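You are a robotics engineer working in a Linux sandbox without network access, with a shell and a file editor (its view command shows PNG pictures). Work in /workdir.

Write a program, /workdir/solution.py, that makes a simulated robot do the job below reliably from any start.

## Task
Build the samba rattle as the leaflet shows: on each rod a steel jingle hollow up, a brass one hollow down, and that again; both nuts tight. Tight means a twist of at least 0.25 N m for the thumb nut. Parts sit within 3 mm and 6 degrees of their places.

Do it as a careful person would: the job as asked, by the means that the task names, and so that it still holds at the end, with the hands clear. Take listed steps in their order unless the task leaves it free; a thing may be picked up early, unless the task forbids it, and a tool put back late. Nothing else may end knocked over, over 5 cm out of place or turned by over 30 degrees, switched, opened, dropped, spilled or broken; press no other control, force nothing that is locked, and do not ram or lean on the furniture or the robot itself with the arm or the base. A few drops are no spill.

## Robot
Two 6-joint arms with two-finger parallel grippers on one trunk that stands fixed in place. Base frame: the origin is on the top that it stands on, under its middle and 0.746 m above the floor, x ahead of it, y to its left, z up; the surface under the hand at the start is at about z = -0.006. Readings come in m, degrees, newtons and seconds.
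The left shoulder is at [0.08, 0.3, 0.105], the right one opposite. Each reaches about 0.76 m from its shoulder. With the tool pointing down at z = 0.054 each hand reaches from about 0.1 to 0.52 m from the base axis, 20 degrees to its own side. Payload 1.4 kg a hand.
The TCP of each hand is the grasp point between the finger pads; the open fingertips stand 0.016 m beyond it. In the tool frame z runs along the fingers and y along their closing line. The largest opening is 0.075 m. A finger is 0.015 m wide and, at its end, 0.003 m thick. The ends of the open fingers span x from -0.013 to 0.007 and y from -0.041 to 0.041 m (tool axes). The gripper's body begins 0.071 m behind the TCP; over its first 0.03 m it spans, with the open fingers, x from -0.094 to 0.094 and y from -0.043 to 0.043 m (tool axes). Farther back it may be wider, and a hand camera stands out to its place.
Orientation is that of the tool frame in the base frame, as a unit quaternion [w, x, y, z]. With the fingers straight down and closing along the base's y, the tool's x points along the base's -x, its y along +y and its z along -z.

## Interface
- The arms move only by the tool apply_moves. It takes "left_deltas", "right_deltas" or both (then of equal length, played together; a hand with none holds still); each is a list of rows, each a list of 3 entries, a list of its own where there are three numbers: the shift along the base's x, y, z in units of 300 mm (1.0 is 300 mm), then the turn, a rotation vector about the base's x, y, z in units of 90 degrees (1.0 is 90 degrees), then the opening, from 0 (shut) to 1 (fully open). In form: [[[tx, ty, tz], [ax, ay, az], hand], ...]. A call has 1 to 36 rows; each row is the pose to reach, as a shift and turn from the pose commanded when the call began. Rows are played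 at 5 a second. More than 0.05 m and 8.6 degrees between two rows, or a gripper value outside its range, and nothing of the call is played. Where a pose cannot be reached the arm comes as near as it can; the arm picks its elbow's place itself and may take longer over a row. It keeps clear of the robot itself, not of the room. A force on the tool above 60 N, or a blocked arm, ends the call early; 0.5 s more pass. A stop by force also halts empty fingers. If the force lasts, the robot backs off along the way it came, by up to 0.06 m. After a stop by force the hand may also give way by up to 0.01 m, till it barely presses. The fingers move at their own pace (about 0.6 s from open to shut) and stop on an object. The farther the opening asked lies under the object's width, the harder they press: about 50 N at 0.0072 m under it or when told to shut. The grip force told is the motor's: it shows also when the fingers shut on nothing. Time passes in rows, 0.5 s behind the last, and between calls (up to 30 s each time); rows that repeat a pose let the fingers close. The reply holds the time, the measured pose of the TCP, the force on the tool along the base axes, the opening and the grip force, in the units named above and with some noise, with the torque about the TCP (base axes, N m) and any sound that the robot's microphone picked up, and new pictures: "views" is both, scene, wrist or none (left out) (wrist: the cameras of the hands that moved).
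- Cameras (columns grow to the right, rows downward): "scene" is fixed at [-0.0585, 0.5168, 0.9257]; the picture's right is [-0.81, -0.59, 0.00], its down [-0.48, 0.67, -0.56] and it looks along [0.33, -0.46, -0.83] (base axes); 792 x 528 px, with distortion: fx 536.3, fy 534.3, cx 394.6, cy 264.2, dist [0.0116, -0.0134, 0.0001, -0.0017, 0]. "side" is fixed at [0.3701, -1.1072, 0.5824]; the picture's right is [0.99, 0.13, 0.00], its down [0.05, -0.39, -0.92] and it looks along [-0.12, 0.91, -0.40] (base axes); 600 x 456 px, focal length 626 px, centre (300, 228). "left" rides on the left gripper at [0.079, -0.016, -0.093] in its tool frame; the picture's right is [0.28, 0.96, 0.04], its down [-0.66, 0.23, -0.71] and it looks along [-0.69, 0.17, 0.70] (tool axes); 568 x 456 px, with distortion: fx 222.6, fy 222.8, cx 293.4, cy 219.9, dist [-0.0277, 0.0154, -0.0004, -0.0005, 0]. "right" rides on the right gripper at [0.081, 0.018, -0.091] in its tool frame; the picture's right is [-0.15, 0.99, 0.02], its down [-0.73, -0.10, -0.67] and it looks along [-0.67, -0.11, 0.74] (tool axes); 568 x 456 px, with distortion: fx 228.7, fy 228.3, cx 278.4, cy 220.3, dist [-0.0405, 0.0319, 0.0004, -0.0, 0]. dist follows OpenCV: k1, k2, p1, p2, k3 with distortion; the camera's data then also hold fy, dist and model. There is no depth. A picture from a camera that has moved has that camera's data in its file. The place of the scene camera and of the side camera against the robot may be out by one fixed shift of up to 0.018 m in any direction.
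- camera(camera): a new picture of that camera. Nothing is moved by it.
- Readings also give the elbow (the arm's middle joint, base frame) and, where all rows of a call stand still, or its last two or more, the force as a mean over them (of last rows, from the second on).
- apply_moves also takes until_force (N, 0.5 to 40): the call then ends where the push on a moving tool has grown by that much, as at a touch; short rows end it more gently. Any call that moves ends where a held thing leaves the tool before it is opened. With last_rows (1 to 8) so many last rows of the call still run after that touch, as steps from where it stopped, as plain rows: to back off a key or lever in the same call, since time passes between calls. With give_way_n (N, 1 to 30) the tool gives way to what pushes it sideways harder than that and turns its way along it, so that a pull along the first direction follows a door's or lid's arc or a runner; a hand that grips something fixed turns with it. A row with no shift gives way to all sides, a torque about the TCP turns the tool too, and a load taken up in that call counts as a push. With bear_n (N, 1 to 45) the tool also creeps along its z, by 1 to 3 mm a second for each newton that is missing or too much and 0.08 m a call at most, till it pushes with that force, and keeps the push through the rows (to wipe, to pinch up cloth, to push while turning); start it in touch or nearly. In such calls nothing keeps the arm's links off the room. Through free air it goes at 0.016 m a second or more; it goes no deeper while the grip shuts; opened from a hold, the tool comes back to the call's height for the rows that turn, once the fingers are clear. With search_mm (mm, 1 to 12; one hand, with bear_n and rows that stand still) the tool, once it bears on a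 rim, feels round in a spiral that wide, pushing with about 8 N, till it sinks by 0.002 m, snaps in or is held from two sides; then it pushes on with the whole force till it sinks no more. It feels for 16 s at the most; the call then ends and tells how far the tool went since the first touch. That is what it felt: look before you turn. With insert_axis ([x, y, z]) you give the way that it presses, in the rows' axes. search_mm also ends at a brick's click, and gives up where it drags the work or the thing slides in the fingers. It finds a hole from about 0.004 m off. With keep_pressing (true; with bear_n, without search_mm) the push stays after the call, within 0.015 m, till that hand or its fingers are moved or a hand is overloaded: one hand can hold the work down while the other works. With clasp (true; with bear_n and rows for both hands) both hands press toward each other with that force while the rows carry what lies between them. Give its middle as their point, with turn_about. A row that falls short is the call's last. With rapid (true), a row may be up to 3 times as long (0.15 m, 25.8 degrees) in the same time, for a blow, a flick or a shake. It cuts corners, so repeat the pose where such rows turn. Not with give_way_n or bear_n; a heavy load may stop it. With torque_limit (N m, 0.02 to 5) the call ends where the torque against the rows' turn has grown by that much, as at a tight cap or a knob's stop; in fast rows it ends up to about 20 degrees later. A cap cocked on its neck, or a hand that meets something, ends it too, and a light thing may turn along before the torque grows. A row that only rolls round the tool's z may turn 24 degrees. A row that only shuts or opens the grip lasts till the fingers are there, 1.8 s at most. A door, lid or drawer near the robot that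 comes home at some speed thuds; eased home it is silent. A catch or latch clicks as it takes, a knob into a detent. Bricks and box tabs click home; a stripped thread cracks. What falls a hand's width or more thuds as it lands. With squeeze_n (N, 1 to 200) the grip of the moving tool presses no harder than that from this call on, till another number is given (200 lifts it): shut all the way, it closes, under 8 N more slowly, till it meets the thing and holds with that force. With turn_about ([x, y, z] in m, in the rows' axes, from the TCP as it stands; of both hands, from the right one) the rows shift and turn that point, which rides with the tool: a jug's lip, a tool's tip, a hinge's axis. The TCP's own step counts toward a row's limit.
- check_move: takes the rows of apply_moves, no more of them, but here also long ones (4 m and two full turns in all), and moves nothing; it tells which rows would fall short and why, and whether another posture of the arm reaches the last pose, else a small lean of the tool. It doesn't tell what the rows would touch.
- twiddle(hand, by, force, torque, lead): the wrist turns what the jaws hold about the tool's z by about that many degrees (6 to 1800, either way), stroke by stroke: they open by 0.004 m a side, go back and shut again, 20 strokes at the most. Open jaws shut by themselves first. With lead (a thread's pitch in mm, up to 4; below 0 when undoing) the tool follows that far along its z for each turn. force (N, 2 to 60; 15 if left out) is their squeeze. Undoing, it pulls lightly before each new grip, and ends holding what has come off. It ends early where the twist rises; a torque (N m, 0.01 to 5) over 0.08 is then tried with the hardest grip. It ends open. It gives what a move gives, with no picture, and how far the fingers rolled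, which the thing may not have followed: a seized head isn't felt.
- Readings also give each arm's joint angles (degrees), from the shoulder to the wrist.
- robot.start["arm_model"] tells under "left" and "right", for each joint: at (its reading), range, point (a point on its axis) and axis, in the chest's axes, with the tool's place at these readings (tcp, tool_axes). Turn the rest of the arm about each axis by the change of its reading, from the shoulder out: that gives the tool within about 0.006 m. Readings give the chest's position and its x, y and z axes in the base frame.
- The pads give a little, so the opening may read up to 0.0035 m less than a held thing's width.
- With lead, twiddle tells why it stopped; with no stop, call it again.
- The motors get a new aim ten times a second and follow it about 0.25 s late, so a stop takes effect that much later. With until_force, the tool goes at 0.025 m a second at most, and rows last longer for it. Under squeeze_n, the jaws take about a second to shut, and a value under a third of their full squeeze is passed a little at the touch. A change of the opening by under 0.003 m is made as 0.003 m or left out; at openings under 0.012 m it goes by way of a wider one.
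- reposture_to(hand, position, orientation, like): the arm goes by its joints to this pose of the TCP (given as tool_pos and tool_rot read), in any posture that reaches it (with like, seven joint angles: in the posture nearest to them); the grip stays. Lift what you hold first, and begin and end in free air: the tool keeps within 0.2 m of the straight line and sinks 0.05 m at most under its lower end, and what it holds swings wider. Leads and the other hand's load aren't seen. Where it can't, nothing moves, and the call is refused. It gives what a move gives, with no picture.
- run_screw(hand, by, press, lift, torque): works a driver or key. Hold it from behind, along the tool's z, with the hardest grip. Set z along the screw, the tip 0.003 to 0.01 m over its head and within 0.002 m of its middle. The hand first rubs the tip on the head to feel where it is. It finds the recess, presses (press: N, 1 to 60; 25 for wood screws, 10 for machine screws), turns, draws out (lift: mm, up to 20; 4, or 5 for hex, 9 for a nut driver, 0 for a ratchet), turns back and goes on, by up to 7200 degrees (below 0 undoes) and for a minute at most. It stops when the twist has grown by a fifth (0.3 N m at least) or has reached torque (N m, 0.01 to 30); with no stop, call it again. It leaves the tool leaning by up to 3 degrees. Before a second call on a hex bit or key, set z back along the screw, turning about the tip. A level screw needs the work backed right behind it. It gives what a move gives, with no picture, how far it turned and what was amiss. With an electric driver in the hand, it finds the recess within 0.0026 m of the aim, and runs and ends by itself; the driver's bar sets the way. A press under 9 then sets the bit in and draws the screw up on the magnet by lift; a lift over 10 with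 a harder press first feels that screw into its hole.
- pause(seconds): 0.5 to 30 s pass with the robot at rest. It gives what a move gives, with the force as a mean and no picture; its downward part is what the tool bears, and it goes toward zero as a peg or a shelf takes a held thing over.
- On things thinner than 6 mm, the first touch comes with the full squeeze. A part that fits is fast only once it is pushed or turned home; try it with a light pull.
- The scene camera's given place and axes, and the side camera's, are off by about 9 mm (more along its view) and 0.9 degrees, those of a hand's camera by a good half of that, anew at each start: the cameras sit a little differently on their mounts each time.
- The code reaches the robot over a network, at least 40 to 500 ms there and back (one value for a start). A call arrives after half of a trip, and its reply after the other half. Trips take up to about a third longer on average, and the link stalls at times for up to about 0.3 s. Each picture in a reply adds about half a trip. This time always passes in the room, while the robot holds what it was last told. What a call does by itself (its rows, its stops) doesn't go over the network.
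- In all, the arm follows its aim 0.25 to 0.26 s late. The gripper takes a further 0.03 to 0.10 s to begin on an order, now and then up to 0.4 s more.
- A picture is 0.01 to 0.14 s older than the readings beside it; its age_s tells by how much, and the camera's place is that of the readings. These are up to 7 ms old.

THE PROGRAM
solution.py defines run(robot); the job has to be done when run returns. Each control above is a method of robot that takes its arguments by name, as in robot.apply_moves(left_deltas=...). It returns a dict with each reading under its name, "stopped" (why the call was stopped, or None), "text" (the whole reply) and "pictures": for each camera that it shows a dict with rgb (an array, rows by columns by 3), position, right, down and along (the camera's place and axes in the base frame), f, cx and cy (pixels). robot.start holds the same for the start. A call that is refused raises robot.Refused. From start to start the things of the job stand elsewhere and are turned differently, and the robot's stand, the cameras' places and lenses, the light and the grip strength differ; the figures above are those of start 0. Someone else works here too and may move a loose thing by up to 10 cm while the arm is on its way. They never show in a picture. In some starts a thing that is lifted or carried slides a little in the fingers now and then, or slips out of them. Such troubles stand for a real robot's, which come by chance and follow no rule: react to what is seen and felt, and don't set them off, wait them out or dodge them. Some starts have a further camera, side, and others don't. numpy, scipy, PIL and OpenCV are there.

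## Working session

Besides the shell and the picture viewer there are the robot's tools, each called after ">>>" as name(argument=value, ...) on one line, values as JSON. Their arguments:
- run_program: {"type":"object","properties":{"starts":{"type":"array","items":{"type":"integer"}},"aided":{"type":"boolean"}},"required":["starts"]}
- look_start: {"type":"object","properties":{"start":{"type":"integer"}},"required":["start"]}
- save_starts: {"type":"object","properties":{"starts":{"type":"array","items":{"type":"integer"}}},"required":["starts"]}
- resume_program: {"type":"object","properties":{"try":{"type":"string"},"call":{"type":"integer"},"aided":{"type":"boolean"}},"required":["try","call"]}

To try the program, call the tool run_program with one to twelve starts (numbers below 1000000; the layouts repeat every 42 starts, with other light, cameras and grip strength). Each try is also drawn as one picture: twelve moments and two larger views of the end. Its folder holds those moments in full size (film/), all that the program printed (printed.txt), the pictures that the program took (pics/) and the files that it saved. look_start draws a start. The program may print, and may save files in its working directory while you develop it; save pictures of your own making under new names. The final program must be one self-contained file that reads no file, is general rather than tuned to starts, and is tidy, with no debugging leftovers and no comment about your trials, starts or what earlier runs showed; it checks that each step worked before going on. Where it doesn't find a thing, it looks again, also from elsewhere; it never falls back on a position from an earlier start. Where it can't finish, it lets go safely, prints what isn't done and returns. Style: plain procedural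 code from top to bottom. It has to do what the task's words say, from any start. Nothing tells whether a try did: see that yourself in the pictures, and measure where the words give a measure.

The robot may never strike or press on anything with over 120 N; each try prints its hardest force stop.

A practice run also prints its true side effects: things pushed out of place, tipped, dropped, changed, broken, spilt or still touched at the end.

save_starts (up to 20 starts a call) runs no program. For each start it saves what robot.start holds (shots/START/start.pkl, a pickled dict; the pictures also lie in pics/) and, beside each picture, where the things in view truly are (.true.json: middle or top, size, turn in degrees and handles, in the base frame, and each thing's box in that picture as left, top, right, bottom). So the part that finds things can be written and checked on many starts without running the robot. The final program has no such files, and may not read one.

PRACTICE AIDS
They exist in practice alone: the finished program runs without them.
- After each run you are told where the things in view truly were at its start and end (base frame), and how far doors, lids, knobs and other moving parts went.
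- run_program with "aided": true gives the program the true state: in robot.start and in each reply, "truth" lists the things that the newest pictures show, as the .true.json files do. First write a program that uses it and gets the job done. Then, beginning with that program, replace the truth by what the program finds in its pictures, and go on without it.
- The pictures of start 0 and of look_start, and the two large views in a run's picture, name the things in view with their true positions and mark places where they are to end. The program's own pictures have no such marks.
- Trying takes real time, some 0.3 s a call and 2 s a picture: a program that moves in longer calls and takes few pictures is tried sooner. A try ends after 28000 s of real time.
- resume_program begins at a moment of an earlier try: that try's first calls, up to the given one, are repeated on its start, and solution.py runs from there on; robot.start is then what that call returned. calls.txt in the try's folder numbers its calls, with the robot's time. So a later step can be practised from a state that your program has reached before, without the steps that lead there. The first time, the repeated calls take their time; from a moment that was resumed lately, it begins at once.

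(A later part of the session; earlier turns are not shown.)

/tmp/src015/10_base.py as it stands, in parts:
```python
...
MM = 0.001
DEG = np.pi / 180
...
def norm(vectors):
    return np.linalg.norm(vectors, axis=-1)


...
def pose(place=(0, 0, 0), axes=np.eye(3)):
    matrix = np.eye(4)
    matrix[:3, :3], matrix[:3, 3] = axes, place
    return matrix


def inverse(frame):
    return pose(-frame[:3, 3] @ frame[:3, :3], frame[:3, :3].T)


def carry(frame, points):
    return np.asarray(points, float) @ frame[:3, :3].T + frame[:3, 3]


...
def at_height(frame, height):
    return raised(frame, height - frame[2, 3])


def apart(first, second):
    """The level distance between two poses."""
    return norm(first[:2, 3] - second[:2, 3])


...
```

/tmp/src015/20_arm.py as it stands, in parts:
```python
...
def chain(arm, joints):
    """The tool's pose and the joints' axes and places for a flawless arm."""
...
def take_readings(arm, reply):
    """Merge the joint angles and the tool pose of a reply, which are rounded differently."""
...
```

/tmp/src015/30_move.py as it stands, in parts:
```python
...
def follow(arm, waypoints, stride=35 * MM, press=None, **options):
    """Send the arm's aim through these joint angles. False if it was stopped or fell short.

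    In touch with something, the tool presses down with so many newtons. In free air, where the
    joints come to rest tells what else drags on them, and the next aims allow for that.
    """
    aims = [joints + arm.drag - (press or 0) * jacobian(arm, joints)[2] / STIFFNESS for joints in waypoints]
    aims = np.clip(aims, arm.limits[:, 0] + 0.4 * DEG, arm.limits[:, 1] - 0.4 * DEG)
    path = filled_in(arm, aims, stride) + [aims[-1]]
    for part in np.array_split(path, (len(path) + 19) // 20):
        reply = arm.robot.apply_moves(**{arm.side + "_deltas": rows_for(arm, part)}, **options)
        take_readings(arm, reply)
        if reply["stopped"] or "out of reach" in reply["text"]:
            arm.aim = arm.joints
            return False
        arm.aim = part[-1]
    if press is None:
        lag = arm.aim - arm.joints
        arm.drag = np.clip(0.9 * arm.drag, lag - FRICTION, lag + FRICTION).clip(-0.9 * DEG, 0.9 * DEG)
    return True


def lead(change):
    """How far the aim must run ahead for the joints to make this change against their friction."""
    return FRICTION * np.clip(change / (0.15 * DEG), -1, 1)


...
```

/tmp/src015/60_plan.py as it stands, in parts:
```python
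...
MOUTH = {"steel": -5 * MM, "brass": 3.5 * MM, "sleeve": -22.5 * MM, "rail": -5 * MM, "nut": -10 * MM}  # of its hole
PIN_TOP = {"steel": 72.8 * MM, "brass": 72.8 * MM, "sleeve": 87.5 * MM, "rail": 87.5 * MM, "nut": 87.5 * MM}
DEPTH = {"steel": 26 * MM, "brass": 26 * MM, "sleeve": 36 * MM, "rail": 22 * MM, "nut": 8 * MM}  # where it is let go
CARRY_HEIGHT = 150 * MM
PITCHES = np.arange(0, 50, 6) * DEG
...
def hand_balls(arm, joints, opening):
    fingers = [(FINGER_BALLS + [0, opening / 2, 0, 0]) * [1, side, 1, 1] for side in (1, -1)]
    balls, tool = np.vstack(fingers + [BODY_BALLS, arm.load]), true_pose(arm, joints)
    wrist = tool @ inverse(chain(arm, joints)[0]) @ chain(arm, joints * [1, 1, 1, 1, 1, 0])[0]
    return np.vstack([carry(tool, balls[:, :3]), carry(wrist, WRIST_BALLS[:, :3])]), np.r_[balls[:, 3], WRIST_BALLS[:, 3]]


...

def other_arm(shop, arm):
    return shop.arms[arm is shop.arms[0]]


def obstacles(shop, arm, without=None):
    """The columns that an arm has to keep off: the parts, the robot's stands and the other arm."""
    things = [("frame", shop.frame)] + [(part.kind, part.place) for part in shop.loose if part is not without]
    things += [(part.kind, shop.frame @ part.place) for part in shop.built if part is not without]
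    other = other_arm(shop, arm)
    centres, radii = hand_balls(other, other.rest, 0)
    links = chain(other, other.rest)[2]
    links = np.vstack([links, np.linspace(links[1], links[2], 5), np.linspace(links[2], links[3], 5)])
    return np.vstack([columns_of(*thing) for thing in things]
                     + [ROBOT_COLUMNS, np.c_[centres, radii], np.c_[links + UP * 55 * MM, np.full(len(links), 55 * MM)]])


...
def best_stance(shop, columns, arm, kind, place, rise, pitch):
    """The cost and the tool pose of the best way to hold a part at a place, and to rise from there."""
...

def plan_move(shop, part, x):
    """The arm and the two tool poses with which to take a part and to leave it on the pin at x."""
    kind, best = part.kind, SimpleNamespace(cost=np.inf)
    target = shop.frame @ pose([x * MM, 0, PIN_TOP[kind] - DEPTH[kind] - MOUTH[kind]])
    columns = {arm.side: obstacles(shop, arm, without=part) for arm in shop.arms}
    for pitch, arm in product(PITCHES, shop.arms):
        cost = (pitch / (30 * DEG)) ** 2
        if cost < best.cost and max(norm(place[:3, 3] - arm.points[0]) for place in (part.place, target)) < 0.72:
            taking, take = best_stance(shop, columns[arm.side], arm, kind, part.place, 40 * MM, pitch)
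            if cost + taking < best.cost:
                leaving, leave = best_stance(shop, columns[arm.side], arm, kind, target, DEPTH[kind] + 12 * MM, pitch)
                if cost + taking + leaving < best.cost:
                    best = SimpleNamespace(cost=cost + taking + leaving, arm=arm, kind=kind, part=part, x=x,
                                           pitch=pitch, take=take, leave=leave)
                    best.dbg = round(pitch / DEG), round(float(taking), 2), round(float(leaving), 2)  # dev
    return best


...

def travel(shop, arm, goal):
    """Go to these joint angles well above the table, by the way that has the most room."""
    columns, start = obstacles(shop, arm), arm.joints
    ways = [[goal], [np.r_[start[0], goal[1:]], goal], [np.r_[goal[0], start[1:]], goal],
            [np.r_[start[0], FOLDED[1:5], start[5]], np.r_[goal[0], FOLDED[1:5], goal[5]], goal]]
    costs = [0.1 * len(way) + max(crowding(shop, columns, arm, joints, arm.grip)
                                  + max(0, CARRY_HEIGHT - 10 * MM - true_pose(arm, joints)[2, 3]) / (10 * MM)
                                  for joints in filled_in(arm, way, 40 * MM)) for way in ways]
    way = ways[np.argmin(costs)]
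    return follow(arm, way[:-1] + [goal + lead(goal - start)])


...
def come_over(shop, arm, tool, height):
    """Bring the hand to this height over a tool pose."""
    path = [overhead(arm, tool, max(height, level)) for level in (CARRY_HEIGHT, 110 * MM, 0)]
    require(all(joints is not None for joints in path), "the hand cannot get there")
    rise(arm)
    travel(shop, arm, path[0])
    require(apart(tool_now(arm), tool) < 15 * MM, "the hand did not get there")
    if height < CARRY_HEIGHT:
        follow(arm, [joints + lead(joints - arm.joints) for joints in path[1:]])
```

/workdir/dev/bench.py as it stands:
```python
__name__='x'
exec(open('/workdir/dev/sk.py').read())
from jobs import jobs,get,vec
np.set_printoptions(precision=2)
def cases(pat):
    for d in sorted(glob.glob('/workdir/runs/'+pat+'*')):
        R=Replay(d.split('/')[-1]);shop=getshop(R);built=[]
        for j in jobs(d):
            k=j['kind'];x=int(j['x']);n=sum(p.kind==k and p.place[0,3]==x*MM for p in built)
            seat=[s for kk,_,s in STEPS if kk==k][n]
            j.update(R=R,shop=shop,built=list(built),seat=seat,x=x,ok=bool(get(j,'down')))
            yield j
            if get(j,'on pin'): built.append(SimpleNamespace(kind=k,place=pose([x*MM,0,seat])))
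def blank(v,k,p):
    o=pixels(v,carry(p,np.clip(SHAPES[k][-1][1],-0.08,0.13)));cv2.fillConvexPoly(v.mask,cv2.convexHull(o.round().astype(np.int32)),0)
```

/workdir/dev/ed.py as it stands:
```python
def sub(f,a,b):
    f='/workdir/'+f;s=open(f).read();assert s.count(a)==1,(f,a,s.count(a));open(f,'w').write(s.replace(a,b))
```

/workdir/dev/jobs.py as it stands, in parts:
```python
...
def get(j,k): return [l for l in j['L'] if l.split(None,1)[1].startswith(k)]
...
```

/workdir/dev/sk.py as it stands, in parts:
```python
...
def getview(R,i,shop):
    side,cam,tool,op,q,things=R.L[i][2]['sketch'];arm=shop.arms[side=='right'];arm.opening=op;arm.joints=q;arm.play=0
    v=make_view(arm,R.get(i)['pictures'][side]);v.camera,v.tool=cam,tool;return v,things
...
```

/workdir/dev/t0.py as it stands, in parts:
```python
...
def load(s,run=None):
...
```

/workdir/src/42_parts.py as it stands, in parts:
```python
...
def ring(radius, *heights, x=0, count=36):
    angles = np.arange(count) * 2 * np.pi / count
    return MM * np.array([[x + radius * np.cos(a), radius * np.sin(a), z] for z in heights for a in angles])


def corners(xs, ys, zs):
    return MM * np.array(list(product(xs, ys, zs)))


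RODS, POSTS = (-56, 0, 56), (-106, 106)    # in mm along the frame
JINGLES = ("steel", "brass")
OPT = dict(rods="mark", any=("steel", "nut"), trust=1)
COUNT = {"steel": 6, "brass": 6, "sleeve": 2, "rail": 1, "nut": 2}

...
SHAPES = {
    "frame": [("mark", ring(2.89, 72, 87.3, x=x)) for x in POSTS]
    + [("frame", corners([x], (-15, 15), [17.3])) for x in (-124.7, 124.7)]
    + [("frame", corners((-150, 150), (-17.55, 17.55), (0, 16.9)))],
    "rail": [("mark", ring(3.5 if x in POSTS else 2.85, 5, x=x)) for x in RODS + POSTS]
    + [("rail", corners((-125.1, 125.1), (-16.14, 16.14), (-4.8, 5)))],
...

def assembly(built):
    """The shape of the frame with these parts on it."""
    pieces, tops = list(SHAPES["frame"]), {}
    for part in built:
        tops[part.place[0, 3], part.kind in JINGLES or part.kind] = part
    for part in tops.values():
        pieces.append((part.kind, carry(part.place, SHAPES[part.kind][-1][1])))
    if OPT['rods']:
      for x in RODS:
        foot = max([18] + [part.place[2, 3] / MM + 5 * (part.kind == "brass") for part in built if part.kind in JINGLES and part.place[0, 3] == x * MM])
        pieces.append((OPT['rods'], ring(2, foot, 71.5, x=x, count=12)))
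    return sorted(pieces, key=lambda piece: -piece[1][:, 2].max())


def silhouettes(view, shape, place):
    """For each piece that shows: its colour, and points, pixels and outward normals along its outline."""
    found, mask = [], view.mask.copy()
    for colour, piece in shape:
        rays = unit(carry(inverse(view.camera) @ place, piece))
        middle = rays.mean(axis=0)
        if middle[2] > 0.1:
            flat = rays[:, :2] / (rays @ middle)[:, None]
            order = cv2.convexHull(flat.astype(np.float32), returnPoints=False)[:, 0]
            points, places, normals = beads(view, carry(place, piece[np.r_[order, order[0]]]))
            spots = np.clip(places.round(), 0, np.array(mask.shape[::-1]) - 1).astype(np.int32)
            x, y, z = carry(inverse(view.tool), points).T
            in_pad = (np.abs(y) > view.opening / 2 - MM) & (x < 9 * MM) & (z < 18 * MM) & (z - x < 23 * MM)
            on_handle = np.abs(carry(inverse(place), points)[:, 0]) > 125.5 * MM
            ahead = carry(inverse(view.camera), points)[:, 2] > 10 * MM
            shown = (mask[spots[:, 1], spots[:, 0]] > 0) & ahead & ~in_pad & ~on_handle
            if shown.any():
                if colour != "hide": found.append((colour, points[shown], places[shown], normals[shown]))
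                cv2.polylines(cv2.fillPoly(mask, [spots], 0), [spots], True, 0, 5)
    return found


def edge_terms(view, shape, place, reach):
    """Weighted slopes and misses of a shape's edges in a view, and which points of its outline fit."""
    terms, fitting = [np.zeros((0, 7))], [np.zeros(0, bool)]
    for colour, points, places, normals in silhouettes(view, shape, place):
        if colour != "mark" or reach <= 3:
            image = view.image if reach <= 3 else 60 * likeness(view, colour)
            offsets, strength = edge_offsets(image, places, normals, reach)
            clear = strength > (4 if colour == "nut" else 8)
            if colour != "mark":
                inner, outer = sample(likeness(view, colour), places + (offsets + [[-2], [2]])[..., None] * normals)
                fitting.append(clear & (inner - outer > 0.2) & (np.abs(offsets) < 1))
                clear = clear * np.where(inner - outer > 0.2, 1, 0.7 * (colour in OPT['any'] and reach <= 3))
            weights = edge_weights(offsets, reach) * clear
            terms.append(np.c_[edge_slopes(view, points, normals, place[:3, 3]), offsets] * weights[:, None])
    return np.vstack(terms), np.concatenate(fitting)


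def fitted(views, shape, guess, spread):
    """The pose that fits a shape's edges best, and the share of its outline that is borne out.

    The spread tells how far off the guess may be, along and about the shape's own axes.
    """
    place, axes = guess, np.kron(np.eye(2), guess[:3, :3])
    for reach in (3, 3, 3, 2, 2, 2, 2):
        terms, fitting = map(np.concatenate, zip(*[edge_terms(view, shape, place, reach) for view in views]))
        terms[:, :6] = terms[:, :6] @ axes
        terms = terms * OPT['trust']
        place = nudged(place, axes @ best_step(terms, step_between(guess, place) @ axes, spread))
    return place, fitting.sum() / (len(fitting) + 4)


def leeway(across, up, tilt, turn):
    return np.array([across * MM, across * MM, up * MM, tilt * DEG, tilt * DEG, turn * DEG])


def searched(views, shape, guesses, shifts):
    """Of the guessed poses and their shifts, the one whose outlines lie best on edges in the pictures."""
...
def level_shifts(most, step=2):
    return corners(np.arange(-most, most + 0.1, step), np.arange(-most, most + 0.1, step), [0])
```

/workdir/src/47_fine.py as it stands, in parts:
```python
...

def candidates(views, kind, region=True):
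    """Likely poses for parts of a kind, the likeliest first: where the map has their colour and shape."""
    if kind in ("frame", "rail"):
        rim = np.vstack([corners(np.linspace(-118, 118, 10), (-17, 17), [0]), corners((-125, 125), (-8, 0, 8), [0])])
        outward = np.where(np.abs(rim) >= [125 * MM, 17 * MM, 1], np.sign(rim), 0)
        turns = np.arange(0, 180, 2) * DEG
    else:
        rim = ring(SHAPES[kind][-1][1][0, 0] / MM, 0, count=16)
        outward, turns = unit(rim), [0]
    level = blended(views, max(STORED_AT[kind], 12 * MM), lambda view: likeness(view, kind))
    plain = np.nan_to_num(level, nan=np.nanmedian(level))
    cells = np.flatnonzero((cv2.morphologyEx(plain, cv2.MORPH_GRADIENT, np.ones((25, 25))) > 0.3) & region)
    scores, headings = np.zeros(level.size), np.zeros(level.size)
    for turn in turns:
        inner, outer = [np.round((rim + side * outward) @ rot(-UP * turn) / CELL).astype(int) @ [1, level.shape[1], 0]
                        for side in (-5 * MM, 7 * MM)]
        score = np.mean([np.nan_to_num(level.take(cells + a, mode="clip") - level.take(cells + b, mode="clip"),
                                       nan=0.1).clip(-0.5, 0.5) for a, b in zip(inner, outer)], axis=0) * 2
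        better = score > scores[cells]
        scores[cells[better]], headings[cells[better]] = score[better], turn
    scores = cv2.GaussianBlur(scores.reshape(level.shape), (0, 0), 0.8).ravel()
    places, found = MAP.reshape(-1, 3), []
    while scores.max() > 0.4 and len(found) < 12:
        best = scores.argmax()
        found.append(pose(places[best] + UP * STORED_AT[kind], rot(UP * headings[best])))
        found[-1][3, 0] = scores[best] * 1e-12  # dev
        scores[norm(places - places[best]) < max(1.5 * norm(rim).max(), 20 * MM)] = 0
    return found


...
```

View /tmp/a.png

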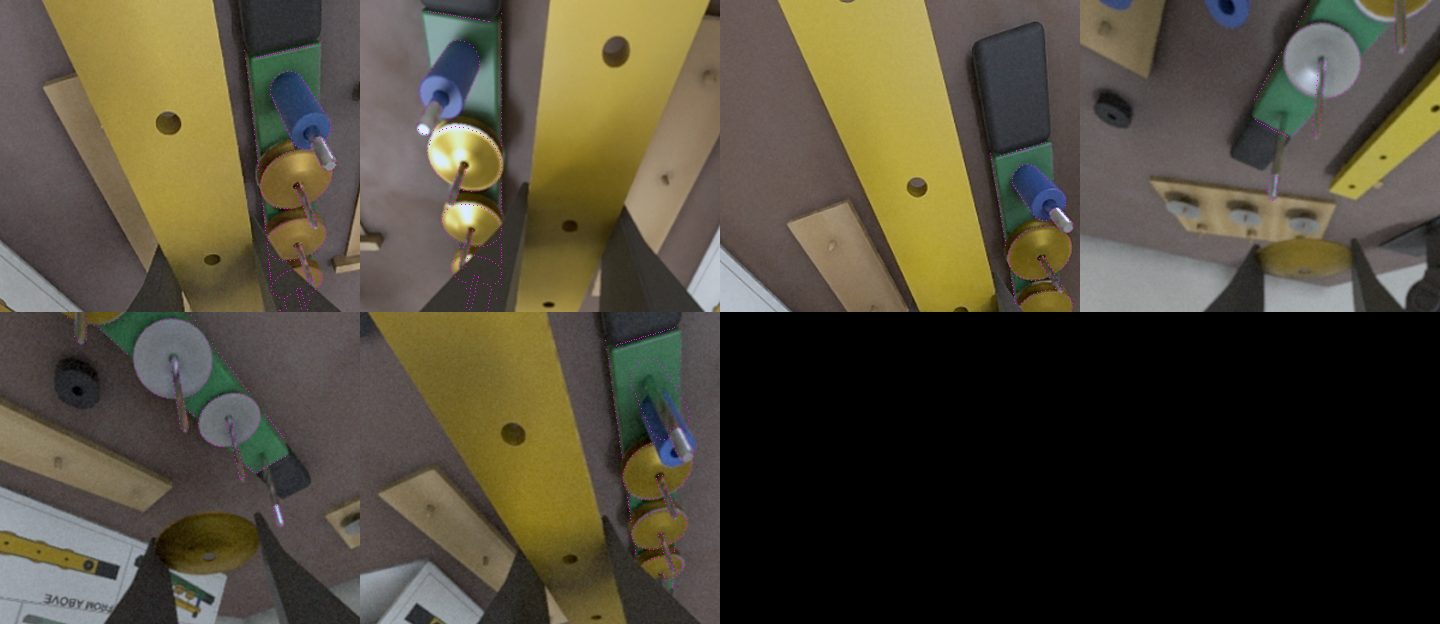

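```bash
cd /workdir && cat > /tmp/l.py <<'E'
import json,glob,numpy as np
np.set_printoptions(precision=2,suppress=True,linewidth=200)
for s in range(42):
    T={}
    for f in glob.glob(f'shots/{s}/pics/*.true.json'):
        d=json.load(open(f));d=d if isinstance(d,list) else d['things']
        for t in d: T[t['name'],tuple(np.round(t['centre'],2))]=t
    T=list(T.values());g=lambda n:[t for t in T if n in t['name']]
    f=g('frame')[0];c=np.array(f['centre'][:2]);a=np.radians([v for k,v in f.items() if 'turn' in k or 'yaw' in k][0]);u=np.array([np.cos(a),np.sin(a)])
    B=np.array([[.06,.3],[.06,-.3]]);r=lambda p:np.linalg.norm(B-p,axis=1)
    out=[]
    for k in('steel','brass'):
        P=[np.array(t['centre'][:2]) for t in g(k)]
        if not P: out.append(0);continue
        from scipy.optimize import linear_sum_assignment as L
        C=np.array([[np.maximum(r(p),r(c+u*x)).min() for x in(-.056,0,.056)*2] for p in P]);out.append(C[L(C**20)].max())
    if u[1]<0:u=-u
    print(s,c,round(np.degrees(a)),'reach',np.array(out),'hold',round(r(c+u*.158)[0],2),round(r(c-u*.158)[1],2),'sleeve z',[round(t['centre'][2]-f['centre'][2]+.044,3) for t in g('sleeve')], '<<<' if max(out)>.52 else '')
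E
python3 /tmp/l.py
```

```text
0 [0.33 0.11] -91 reach [0.37 0.54] hold 0.28 0.37 sleeve z [0.022, 0.022] <<<
1 [0.34 0.05] -80 reach [0.42 0.49] hold 0.26 0.36 sleeve z [0.022, 0.022] 
2 [0.33 0.09] -83 reach [0.39 0.52] hold 0.26 0.37 sleeve z [0.022, 0.022] 
3 [ 0.31 -0.05] -86 reach [0.48 0.44] hold 0.31 0.28 sleeve z [0.022, 0.022] 
4 [0.32 0.1 ] -102 reach [0.37 0.53] hold 0.3 0.34 sleeve z [0.03, 0.022] <<<
5 [0.36 0.12] -100 reach [0.39 0.53] hold 0.33 0.38 sleeve z [0.022, 0.022] <<<
6 [0.31 0.1 ] -105 reach [0.37 0.48] hold 0.29 0.33 sleeve z [0.022, 0.022] 
7 [0.34 0.17] -121 reach [0.48 0.49] hold 0.36 0.39 sleeve z [0.022, 0.022] 
8 [0.33 0.08] -83 reach [0.39 0.51] hold 0.26 0.36 sleeve z [0.022, 0.022] 
9 [ 0.35 -0.  ] -84 reach [0.47 0.46] hold 0.31 0.34 sleeve z [0.022, 0.03] 
10 [ 0.32 -0.12] -85 reach [0.49 0.48] hold 0.35 0.27 sleeve z [0.022, 0.022] 
11 [0.33 0.04] 103 reach [0.42 0.48] hold 0.26 0.36 sleeve z [0.022, 0.03] 
12 [0.32 0.09] -132 reach [0.53 0.47] hold 0.38 0.32 sleeve z [0.022, 0.022] <<<
13 [ 0.31 -0.13] -91 reach [0.49 0.36] hold 0.37 0.24 sleeve z [0.022, 0.03] 
14 [0.38 0.2 ] -122 reach [0.58 0.53] hold 0.4 0.44 sleeve z [0.022, 0.022] <<<
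15 [0.32 0.  ] -80 reach [0.45 0.43] hold 0.27 0.32 sleeve z [0.022, 0.022] 
16 [0.31 0.  ] -101 reach [0.48 0.44] hold 0.32 0.26 sleeve z [0.022, 0.022] 
17 [0.38 0.07] -100 reach [0.42 0.54] hold 0.35 0.36 sleeve z [0.022, 0.022] <<<
18 [0.34 0.22] -98 reach [0.5  0.49] hold 0.32 0.45 sleeve z [0.022, 0.022] 
19 [0.35 0.22] -93 reach [0.45 0.55] hold 0.31 0.46 sleeve z [0.022, 0.022] <<<
20 [0.33 0.07] -81 reach [0.4 0.5] hold 0.25 0.36 sleeve z [0.022, 0.022] 
21 [0.29 0.21] -78 reach [0.32 0.52] hold 0.21 0.45 sleeve z [0.022, 0.022] 
22 [ 0.3  -0.04] -93 reach [0.47 0.39] hold 0.31 0.25 sleeve z [0.022, 0.008] 
23 [0.37 0.14] -103 reach [0.39 0.51] hold 0.35 0.4 sleeve z [0.022, 0.022] 
24 [0.32 0.09] -92 reach [0.39 0.51] hold 0.27 0.34 sleeve z [0.022, 0.022] 
25 [0.32 0.24] -83 reach [0.37 0.55] hold 0.26 0.48 sleeve z [0.022, 0.022] <<<
26 [0.26 0.32] -74 reach [0.43 0.43] hold 0.23 0.52 sleeve z [0.03, 0.03] 
27 [0.32 0.18] -95 reach [0.41 0.55] hold 0.27 0.41 sleeve z [0.022, 0.022] <<<
28 [0.27 0.09] -94 reach [0.36 0.49] hold 0.23 0.31 sleeve z [0.022, 0.022] 
29 [0.2 0.4] 170 reach [0.43 0.59] hold 0.13 0.74 sleeve z [0.022, 0.022] <<<
30 [0.35 0.15] -126 reach [0.56 0.48] hold 0.39 0.38 sleeve z [0.022, 0.022] <<<
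31 [0.35 0.09] -98 reach [0.42 0.54] hold 0.31 0.35 sleeve z [0.03, 0.022] <<<
32 [0.3  0.09] -89 reach [0.38 0.51] hold 0.24 0.34 sleeve z [0.022, 0.022] 
33 [0.33 0.04] -91 reach [0.42 0.48] hold 0.29 0.32 sleeve z [0.022, 0.022] 
34 [0.3  0.19] -84 reach [0.35 0.5 ] hold 0.23 0.42 sleeve z [0.022, 0.022] 
35 [0.34 0.03] -101 reach [0.43 0.48] hold 0.33 0.3 sleeve z [0.03, 0.022] 
36 [ 0.34 -0.02] -94 reach [0.47 0.44] hold 0.34 0.3 sleeve z [0.022, 0.022] 
37 [0.34 0.06] -99 reach [0.43 0.51] hold 0.31 0.33 sleeve z [0.022, 0.022] 
38 [0.38 0.05] -97 reach [0.44 0.52] hold 0.35 0.36 sleeve z [0.022, 0.022] <<<
39 [0.34 0.03] -88 reach [0.44 0.48] hold 0.3 0.34 sleeve z [0.022, 0.022] 
40 [0.33 0.1 ] -88 reach [0.37 0.53] hold 0.27 0.36 sleeve z [0.022, 0.022] <<<
41 [0.22 0.29] 82 reach [0.57 0.5 ] hold 0.24 0.46 sleeve z [0.022, 0.022] <<<
```

```bash
cd /workdir && python3 - <<'E'
exec(open('dev/ed.py').read())
s=open('src/42_parts.py').read()
a=s.index('def assembly');b=s.index('def silhouettes')
s=s[:a]+'''def assembly(built):
    """The shape of the frame with these parts on it. Of a stack of jingles, only the top one shows."""
    stacks = {round(part.place[0, 3] / MM): part for part in built if part.kind in JINGLES}
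    pieces = SHAPES["frame"] + [(colour, carry(part.place, piece)) for part in built for colour, piece in SHAPES[part.kind]
                                if part.kind not in JINGLES or any(part is top for top in stacks.values())]
    for x in RODS:
        foot = stacks[x].place[2, 3] / MM + 5 * (stacks[x].kind == "brass") if x in stacks else 18
        pieces.append(("mark", ring(2, foot, 71.5, x=x, count=12)))
    return sorted(pieces, key=lambda piece: -piece[1][:, 2].max())


'''+s[b:]
s=s.replace('''                if colour != "hide": found''','''                found''').replace("OPT['any']",'("steel", "nut")').replace("        terms = terms * OPT['trust']\n","").replace('OPT = dict(rods="mark", any=("steel", "nut"), trust=1)\n','')
open('src/42_parts.py','w').write(s)
E
grep -n OPT src/*; cat > /tmp/b4.py <<'E'
exec(open('/workdir/dev/bench.py').read())
rg=np.random.default_rng(0);T=[];F=[];P=[]
for j in cases('015'):
    if not get(j,'frame'): continue
    for l in {get(j,'frame')[0],get(j,'frame')[-1]}:
        i=int(l.split()[0]);v,th=getview(j['R'],i,j['shop']);th=dict(th);fr=at_height(th['frame'],0);k=j['kind']
        on=[x for x in get(j,'on pin') if x.startswith(str(i)+' ')]
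        built=j['built']+[SimpleNamespace(kind=k,place=pose([j['x']*MM,0,j['seat']+6.5*MM*(k=='nut')]))]*bool(on or k not in th)
        if not on and k in th: blank(v,k,th[k])
        sh=assembly(built)
        def fit(g): g=searched([v],sh,[g],level_shifts(8,1));return fitted([v],sh,g,leeway(2,1.2,.25,1))
        p,s=fit(fr);T.append(s)
        if on:
            def onpin(k,x,seat):
                g=p@pose([x*MM,0,seat]);g=searched([v],SHAPES[k],[g],corners((-1,0,1),(-1,0,1),(-1,0,1)));q,s=fitted([v],SHAPES[k],g,leeway(.3,1,2,15 if k=='nut' else .5));return s,(inverse(p)@q)[2,3]/MM-seat/MM
            a=onpin(k,j['x'],built[-1].place[2,3]);nx={22.3:('brass',23.3),23.3:('steel',33),33:('brass',34)}.get(round(j['seat']/MM,1))
            P.append((k,round(a[0],2),round(a[1],1),round(onpin(nx[0],j['x'],nx[1]*MM)[0],2) if nx else 0))
        for d in ([rg.choice([-1,1])*rg.uniform(14,45),0,0],[*rg.normal(0,35,2),0]):
            q,s=fit(fr@pose(np.array(d)*MM))
            if apart(q,p)>5*MM: F.append((s,d[1]==0))
print(np.sort(T)[:15]);F=np.array(F);print(np.sort(F[F[:,1]==1,0])[::-1][:60:3],np.sort(F[F[:,1]==0,0])[::-1][:20])
for k in COUNT: a=np.array([p[1:] for p in P if p[0]==k]);print(k,np.sort(a[:,0])[:6],a[:,1].mean().round(1),a[:,1].std().round(1),np.sort(a[:,2])[::-1][:10])
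E
python3 /tmp/b4.py
```

```text
[ 0.32  0.40  0.42  0.42  0.43  0.44  0.45  0.45  0.45  0.45  0.47  0.48  0.48  0.48  0.49]
[ 0.74  0.64  0.61  0.53  0.46  0.43  0.42  0.37  0.35  0.31  0.31  0.28  0.28  0.26  0.26  0.25  0.24  0.24  0.23  0.21] [ 0.72  0.71  0.68  0.62  0.43  0.37  0.37  0.37  0.36  0.34  0.29  0.29  0.25  0.23  0.21  0.20  0.19  0.17  0.16  0.13]
steel [ 0.53  0.53  0.61  0.64  0.64  0.64] 0.4 0.6 [ 0.00  0.00  0.00  0.00  0.00  0.00  0.00  0.00  0.00  0.00]
brass [ 0.46  0.48  0.52  0.57  0.59  0.63] 0.4 0.9 [ 0.07  0.06  0.05  0.02  0.00  0.00  0.00  0.00  0.00  0.00]
sleeve [ 0.07  0.80  0.80  0.81  0.82  0.83] 0.5 0.8 [ 0.00  0.00  0.00  0.00  0.00  0.00]
rail [ 0.81  0.83] 0.4 0.5 [ 0.00  0.00]
nut [ 0.91  0.91] -0.4 0.3 [ 0.00  0.00]
```

```bash
cd /workdir && cat > dev/fr.py <<'E'
import pickle,sys,numpy as np
L=pickle.load(open(f'/workdir/runs/{sys.argv[1]}/log.pkl','rb'));last=np.zeros(3)
for i,(n,k,r) in enumerate(L):
    for kind,p in r.get('sketch',[()])[-1]:
        if not isinstance(kind,str) or kind=='frame':
            x=np.r_[p[:2,3]*1e3,np.degrees(np.arctan2(p[1,0],p[0,0]))]
            if np.abs((x-last)*[1,1,2]).max()>6: print(i,x.round(1),end='; ');last=x
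E
python3 dev/fr.py 015_start5;  python3 dev/sk.py 015_start5 4 0.6 533-560
```

```text
68 [362.7 113.5  79.6]; 164 [356.2 109.8  79.5]; 246 [359.2 117.3  78.5]; 301 [354.  108.9  79. ]; 310 [349.6 101.9  79.3]; 340 [345.8  95.3  79.3]; 367 [343.6  88.6  79.3]; 389 [338.   82.   79.4]; 416 [334.2  73.9  79.4]; 435 [331.6  67.8  79.4]; 457 [328.9  61.3  79.4]; 494 [325.3  53.5  79.2]; 507 [320.5  45.8  79.3]; 524 [316.2  38.6  79.2]; 837 [315.9  32.6  79.6]; 1311 [322.8  32.4  79.9]; 1367 [328.8  33.   81.9]; 1500 [321.6  29.4  79.2]; 
```

View /tmp/a.png

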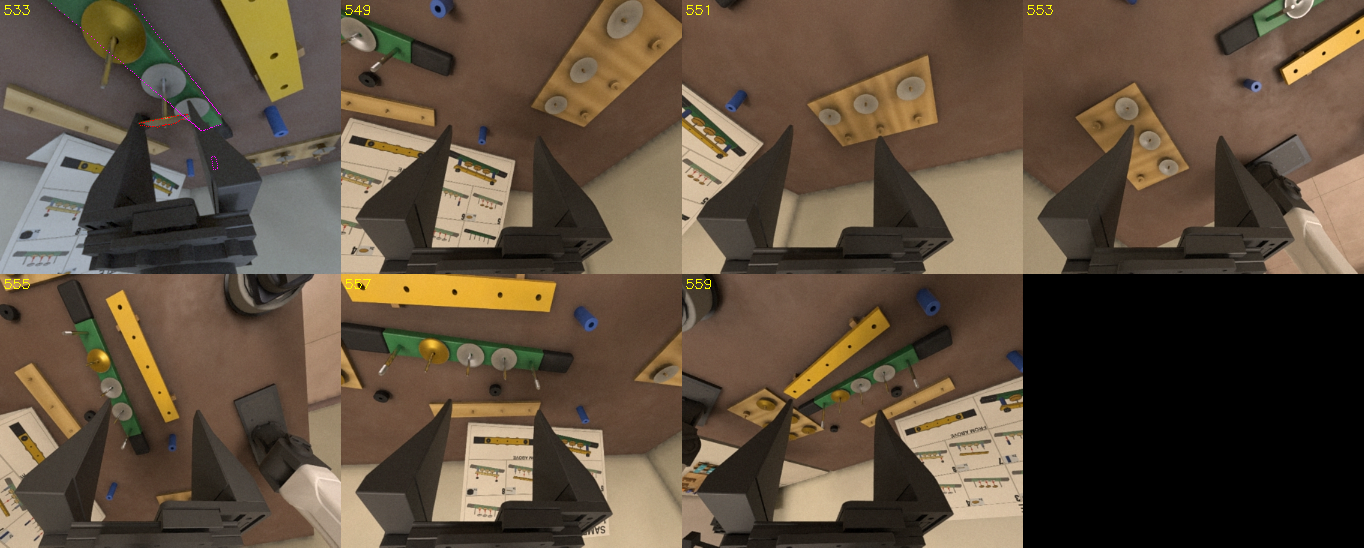

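```bash
cd /workdir && python3 - <<'E'
exec(open('dev/ed.py').read())
import re
# both arms are reset by a stop
sub('src/30_move.py','''        take_readings(arm, reply)
        if reply["stopped"] or "out of reach" in reply["text"]:
            arm.aim = arm.joints
''','''        take_readings(arm, reply)
        take_readings(arm.other, reply)
        if reply["stopped"] or "out of reach" in reply["text"]:
            arm.aim, arm.other.aim = arm.joints, arm.other.joints
''')
sub('src/60_plan.py','''def other_arm(shop, arm):
    return shop.arms[arm is shop.arms[0]]


''','')
sub('src/60_plan.py','''    other = other_arm(shop, arm)
    centres, radii = hand_balls(other, other.rest, 0)
    links = chain(other, other.rest)[2]
''','''    centres, radii = hand_balls(arm.other, arm.other.rest, 0)
    links = chain(arm.other, arm.other.rest)[2]
''')
sub('src/60_plan.py','"rail": 22 * MM, "nut": 8','"rail": 25.5 * MM, "nut": 8')
s=open('src/60_plan.py').read()
a=s.index('def plan_move');b=s.index('def travel')
s=s[:a]+'''def plan_move(shop, part, x, arms, pitches=PITCHES):
    """The arm and the two tool poses with which to take a part and to leave it on the pin at x."""
    kind, best = part.kind, SimpleNamespace(cost=np.inf, leave=None)
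    target = shop.frame @ pose([x * MM, 0, PIN_TOP[kind] - DEPTH[kind] - MOUTH[kind]])
    columns = {arm.side: obstacles(shop, arm, without=part) for arm in arms}
    for pitch, arm in product(pitches, arms):
        cost = (pitch / (30 * DEG)) ** 2
        if cost < best.cost and max(norm(place[:3, 3] - arm.points[0]) for place in (part.place, target)) < 0.72:
            taking, take = best_stance(shop, columns[arm.side], arm, kind, part.place, 40 * MM, pitch)
            if cost + taking < best.cost:
                leaving, leave = best_stance(shop, columns[arm.side], arm, kind, target, DEPTH[kind] + 12 * MM, pitch)
                if cost + taking + leaving < best.cost:
                    best = SimpleNamespace(cost=cost + taking + leaving, arm=arm, kind=kind, part=part, x=x,
                                           pitch=pitch, take=take, leave=leave)
                    best.dbg = round(pitch / DEG), round(float(taking), 2), round(float(leaving), 2)  # dev
    return best


def next_job(shop, kind, pins):
    """Share the loose parts of a kind out among the pins, and give the easiest of these moves, if any."""
    parts = sorted((part for part in shop.loose if part.kind == kind), key=lambda part: -apart(part.place, shop.frame))
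    jobs = [[plan_move(shop, part, x, shop.arms) for x in pins] for part in parts[:len(pins)]]
    costs = np.array([[min(job.cost, 1000) for job in row] for row in jobs]).reshape(-1, len(pins))
    shared = [jobs[row][column] for row, column in zip(*linear_sum_assignment(costs)) if costs[row, column] < 1000]
    return min(shared, key=lambda job: job.cost, default=None)


'''+s[b:]
s=s.replace('''        follow(arm, [joints + lead(joints - arm.joints) for joints in path[1:]])''','''        follow(arm, [joints + lead(joints - arm.joints) for joints in path[1:]], 14 * MM)''')
open('src/60_plan.py','w').write(s)

sub('src/47_fine.py','def candidates(views, kind, region=True):','def candidates(views, kind, region=True, lift=0):') if 'def candidates' in open('src/47_fine.py').read() else None
E
grep -n "def candidates" src/*
```

```text
src/47_fine.py:13:def candidates(views, kind, region=True, lift=0):
```

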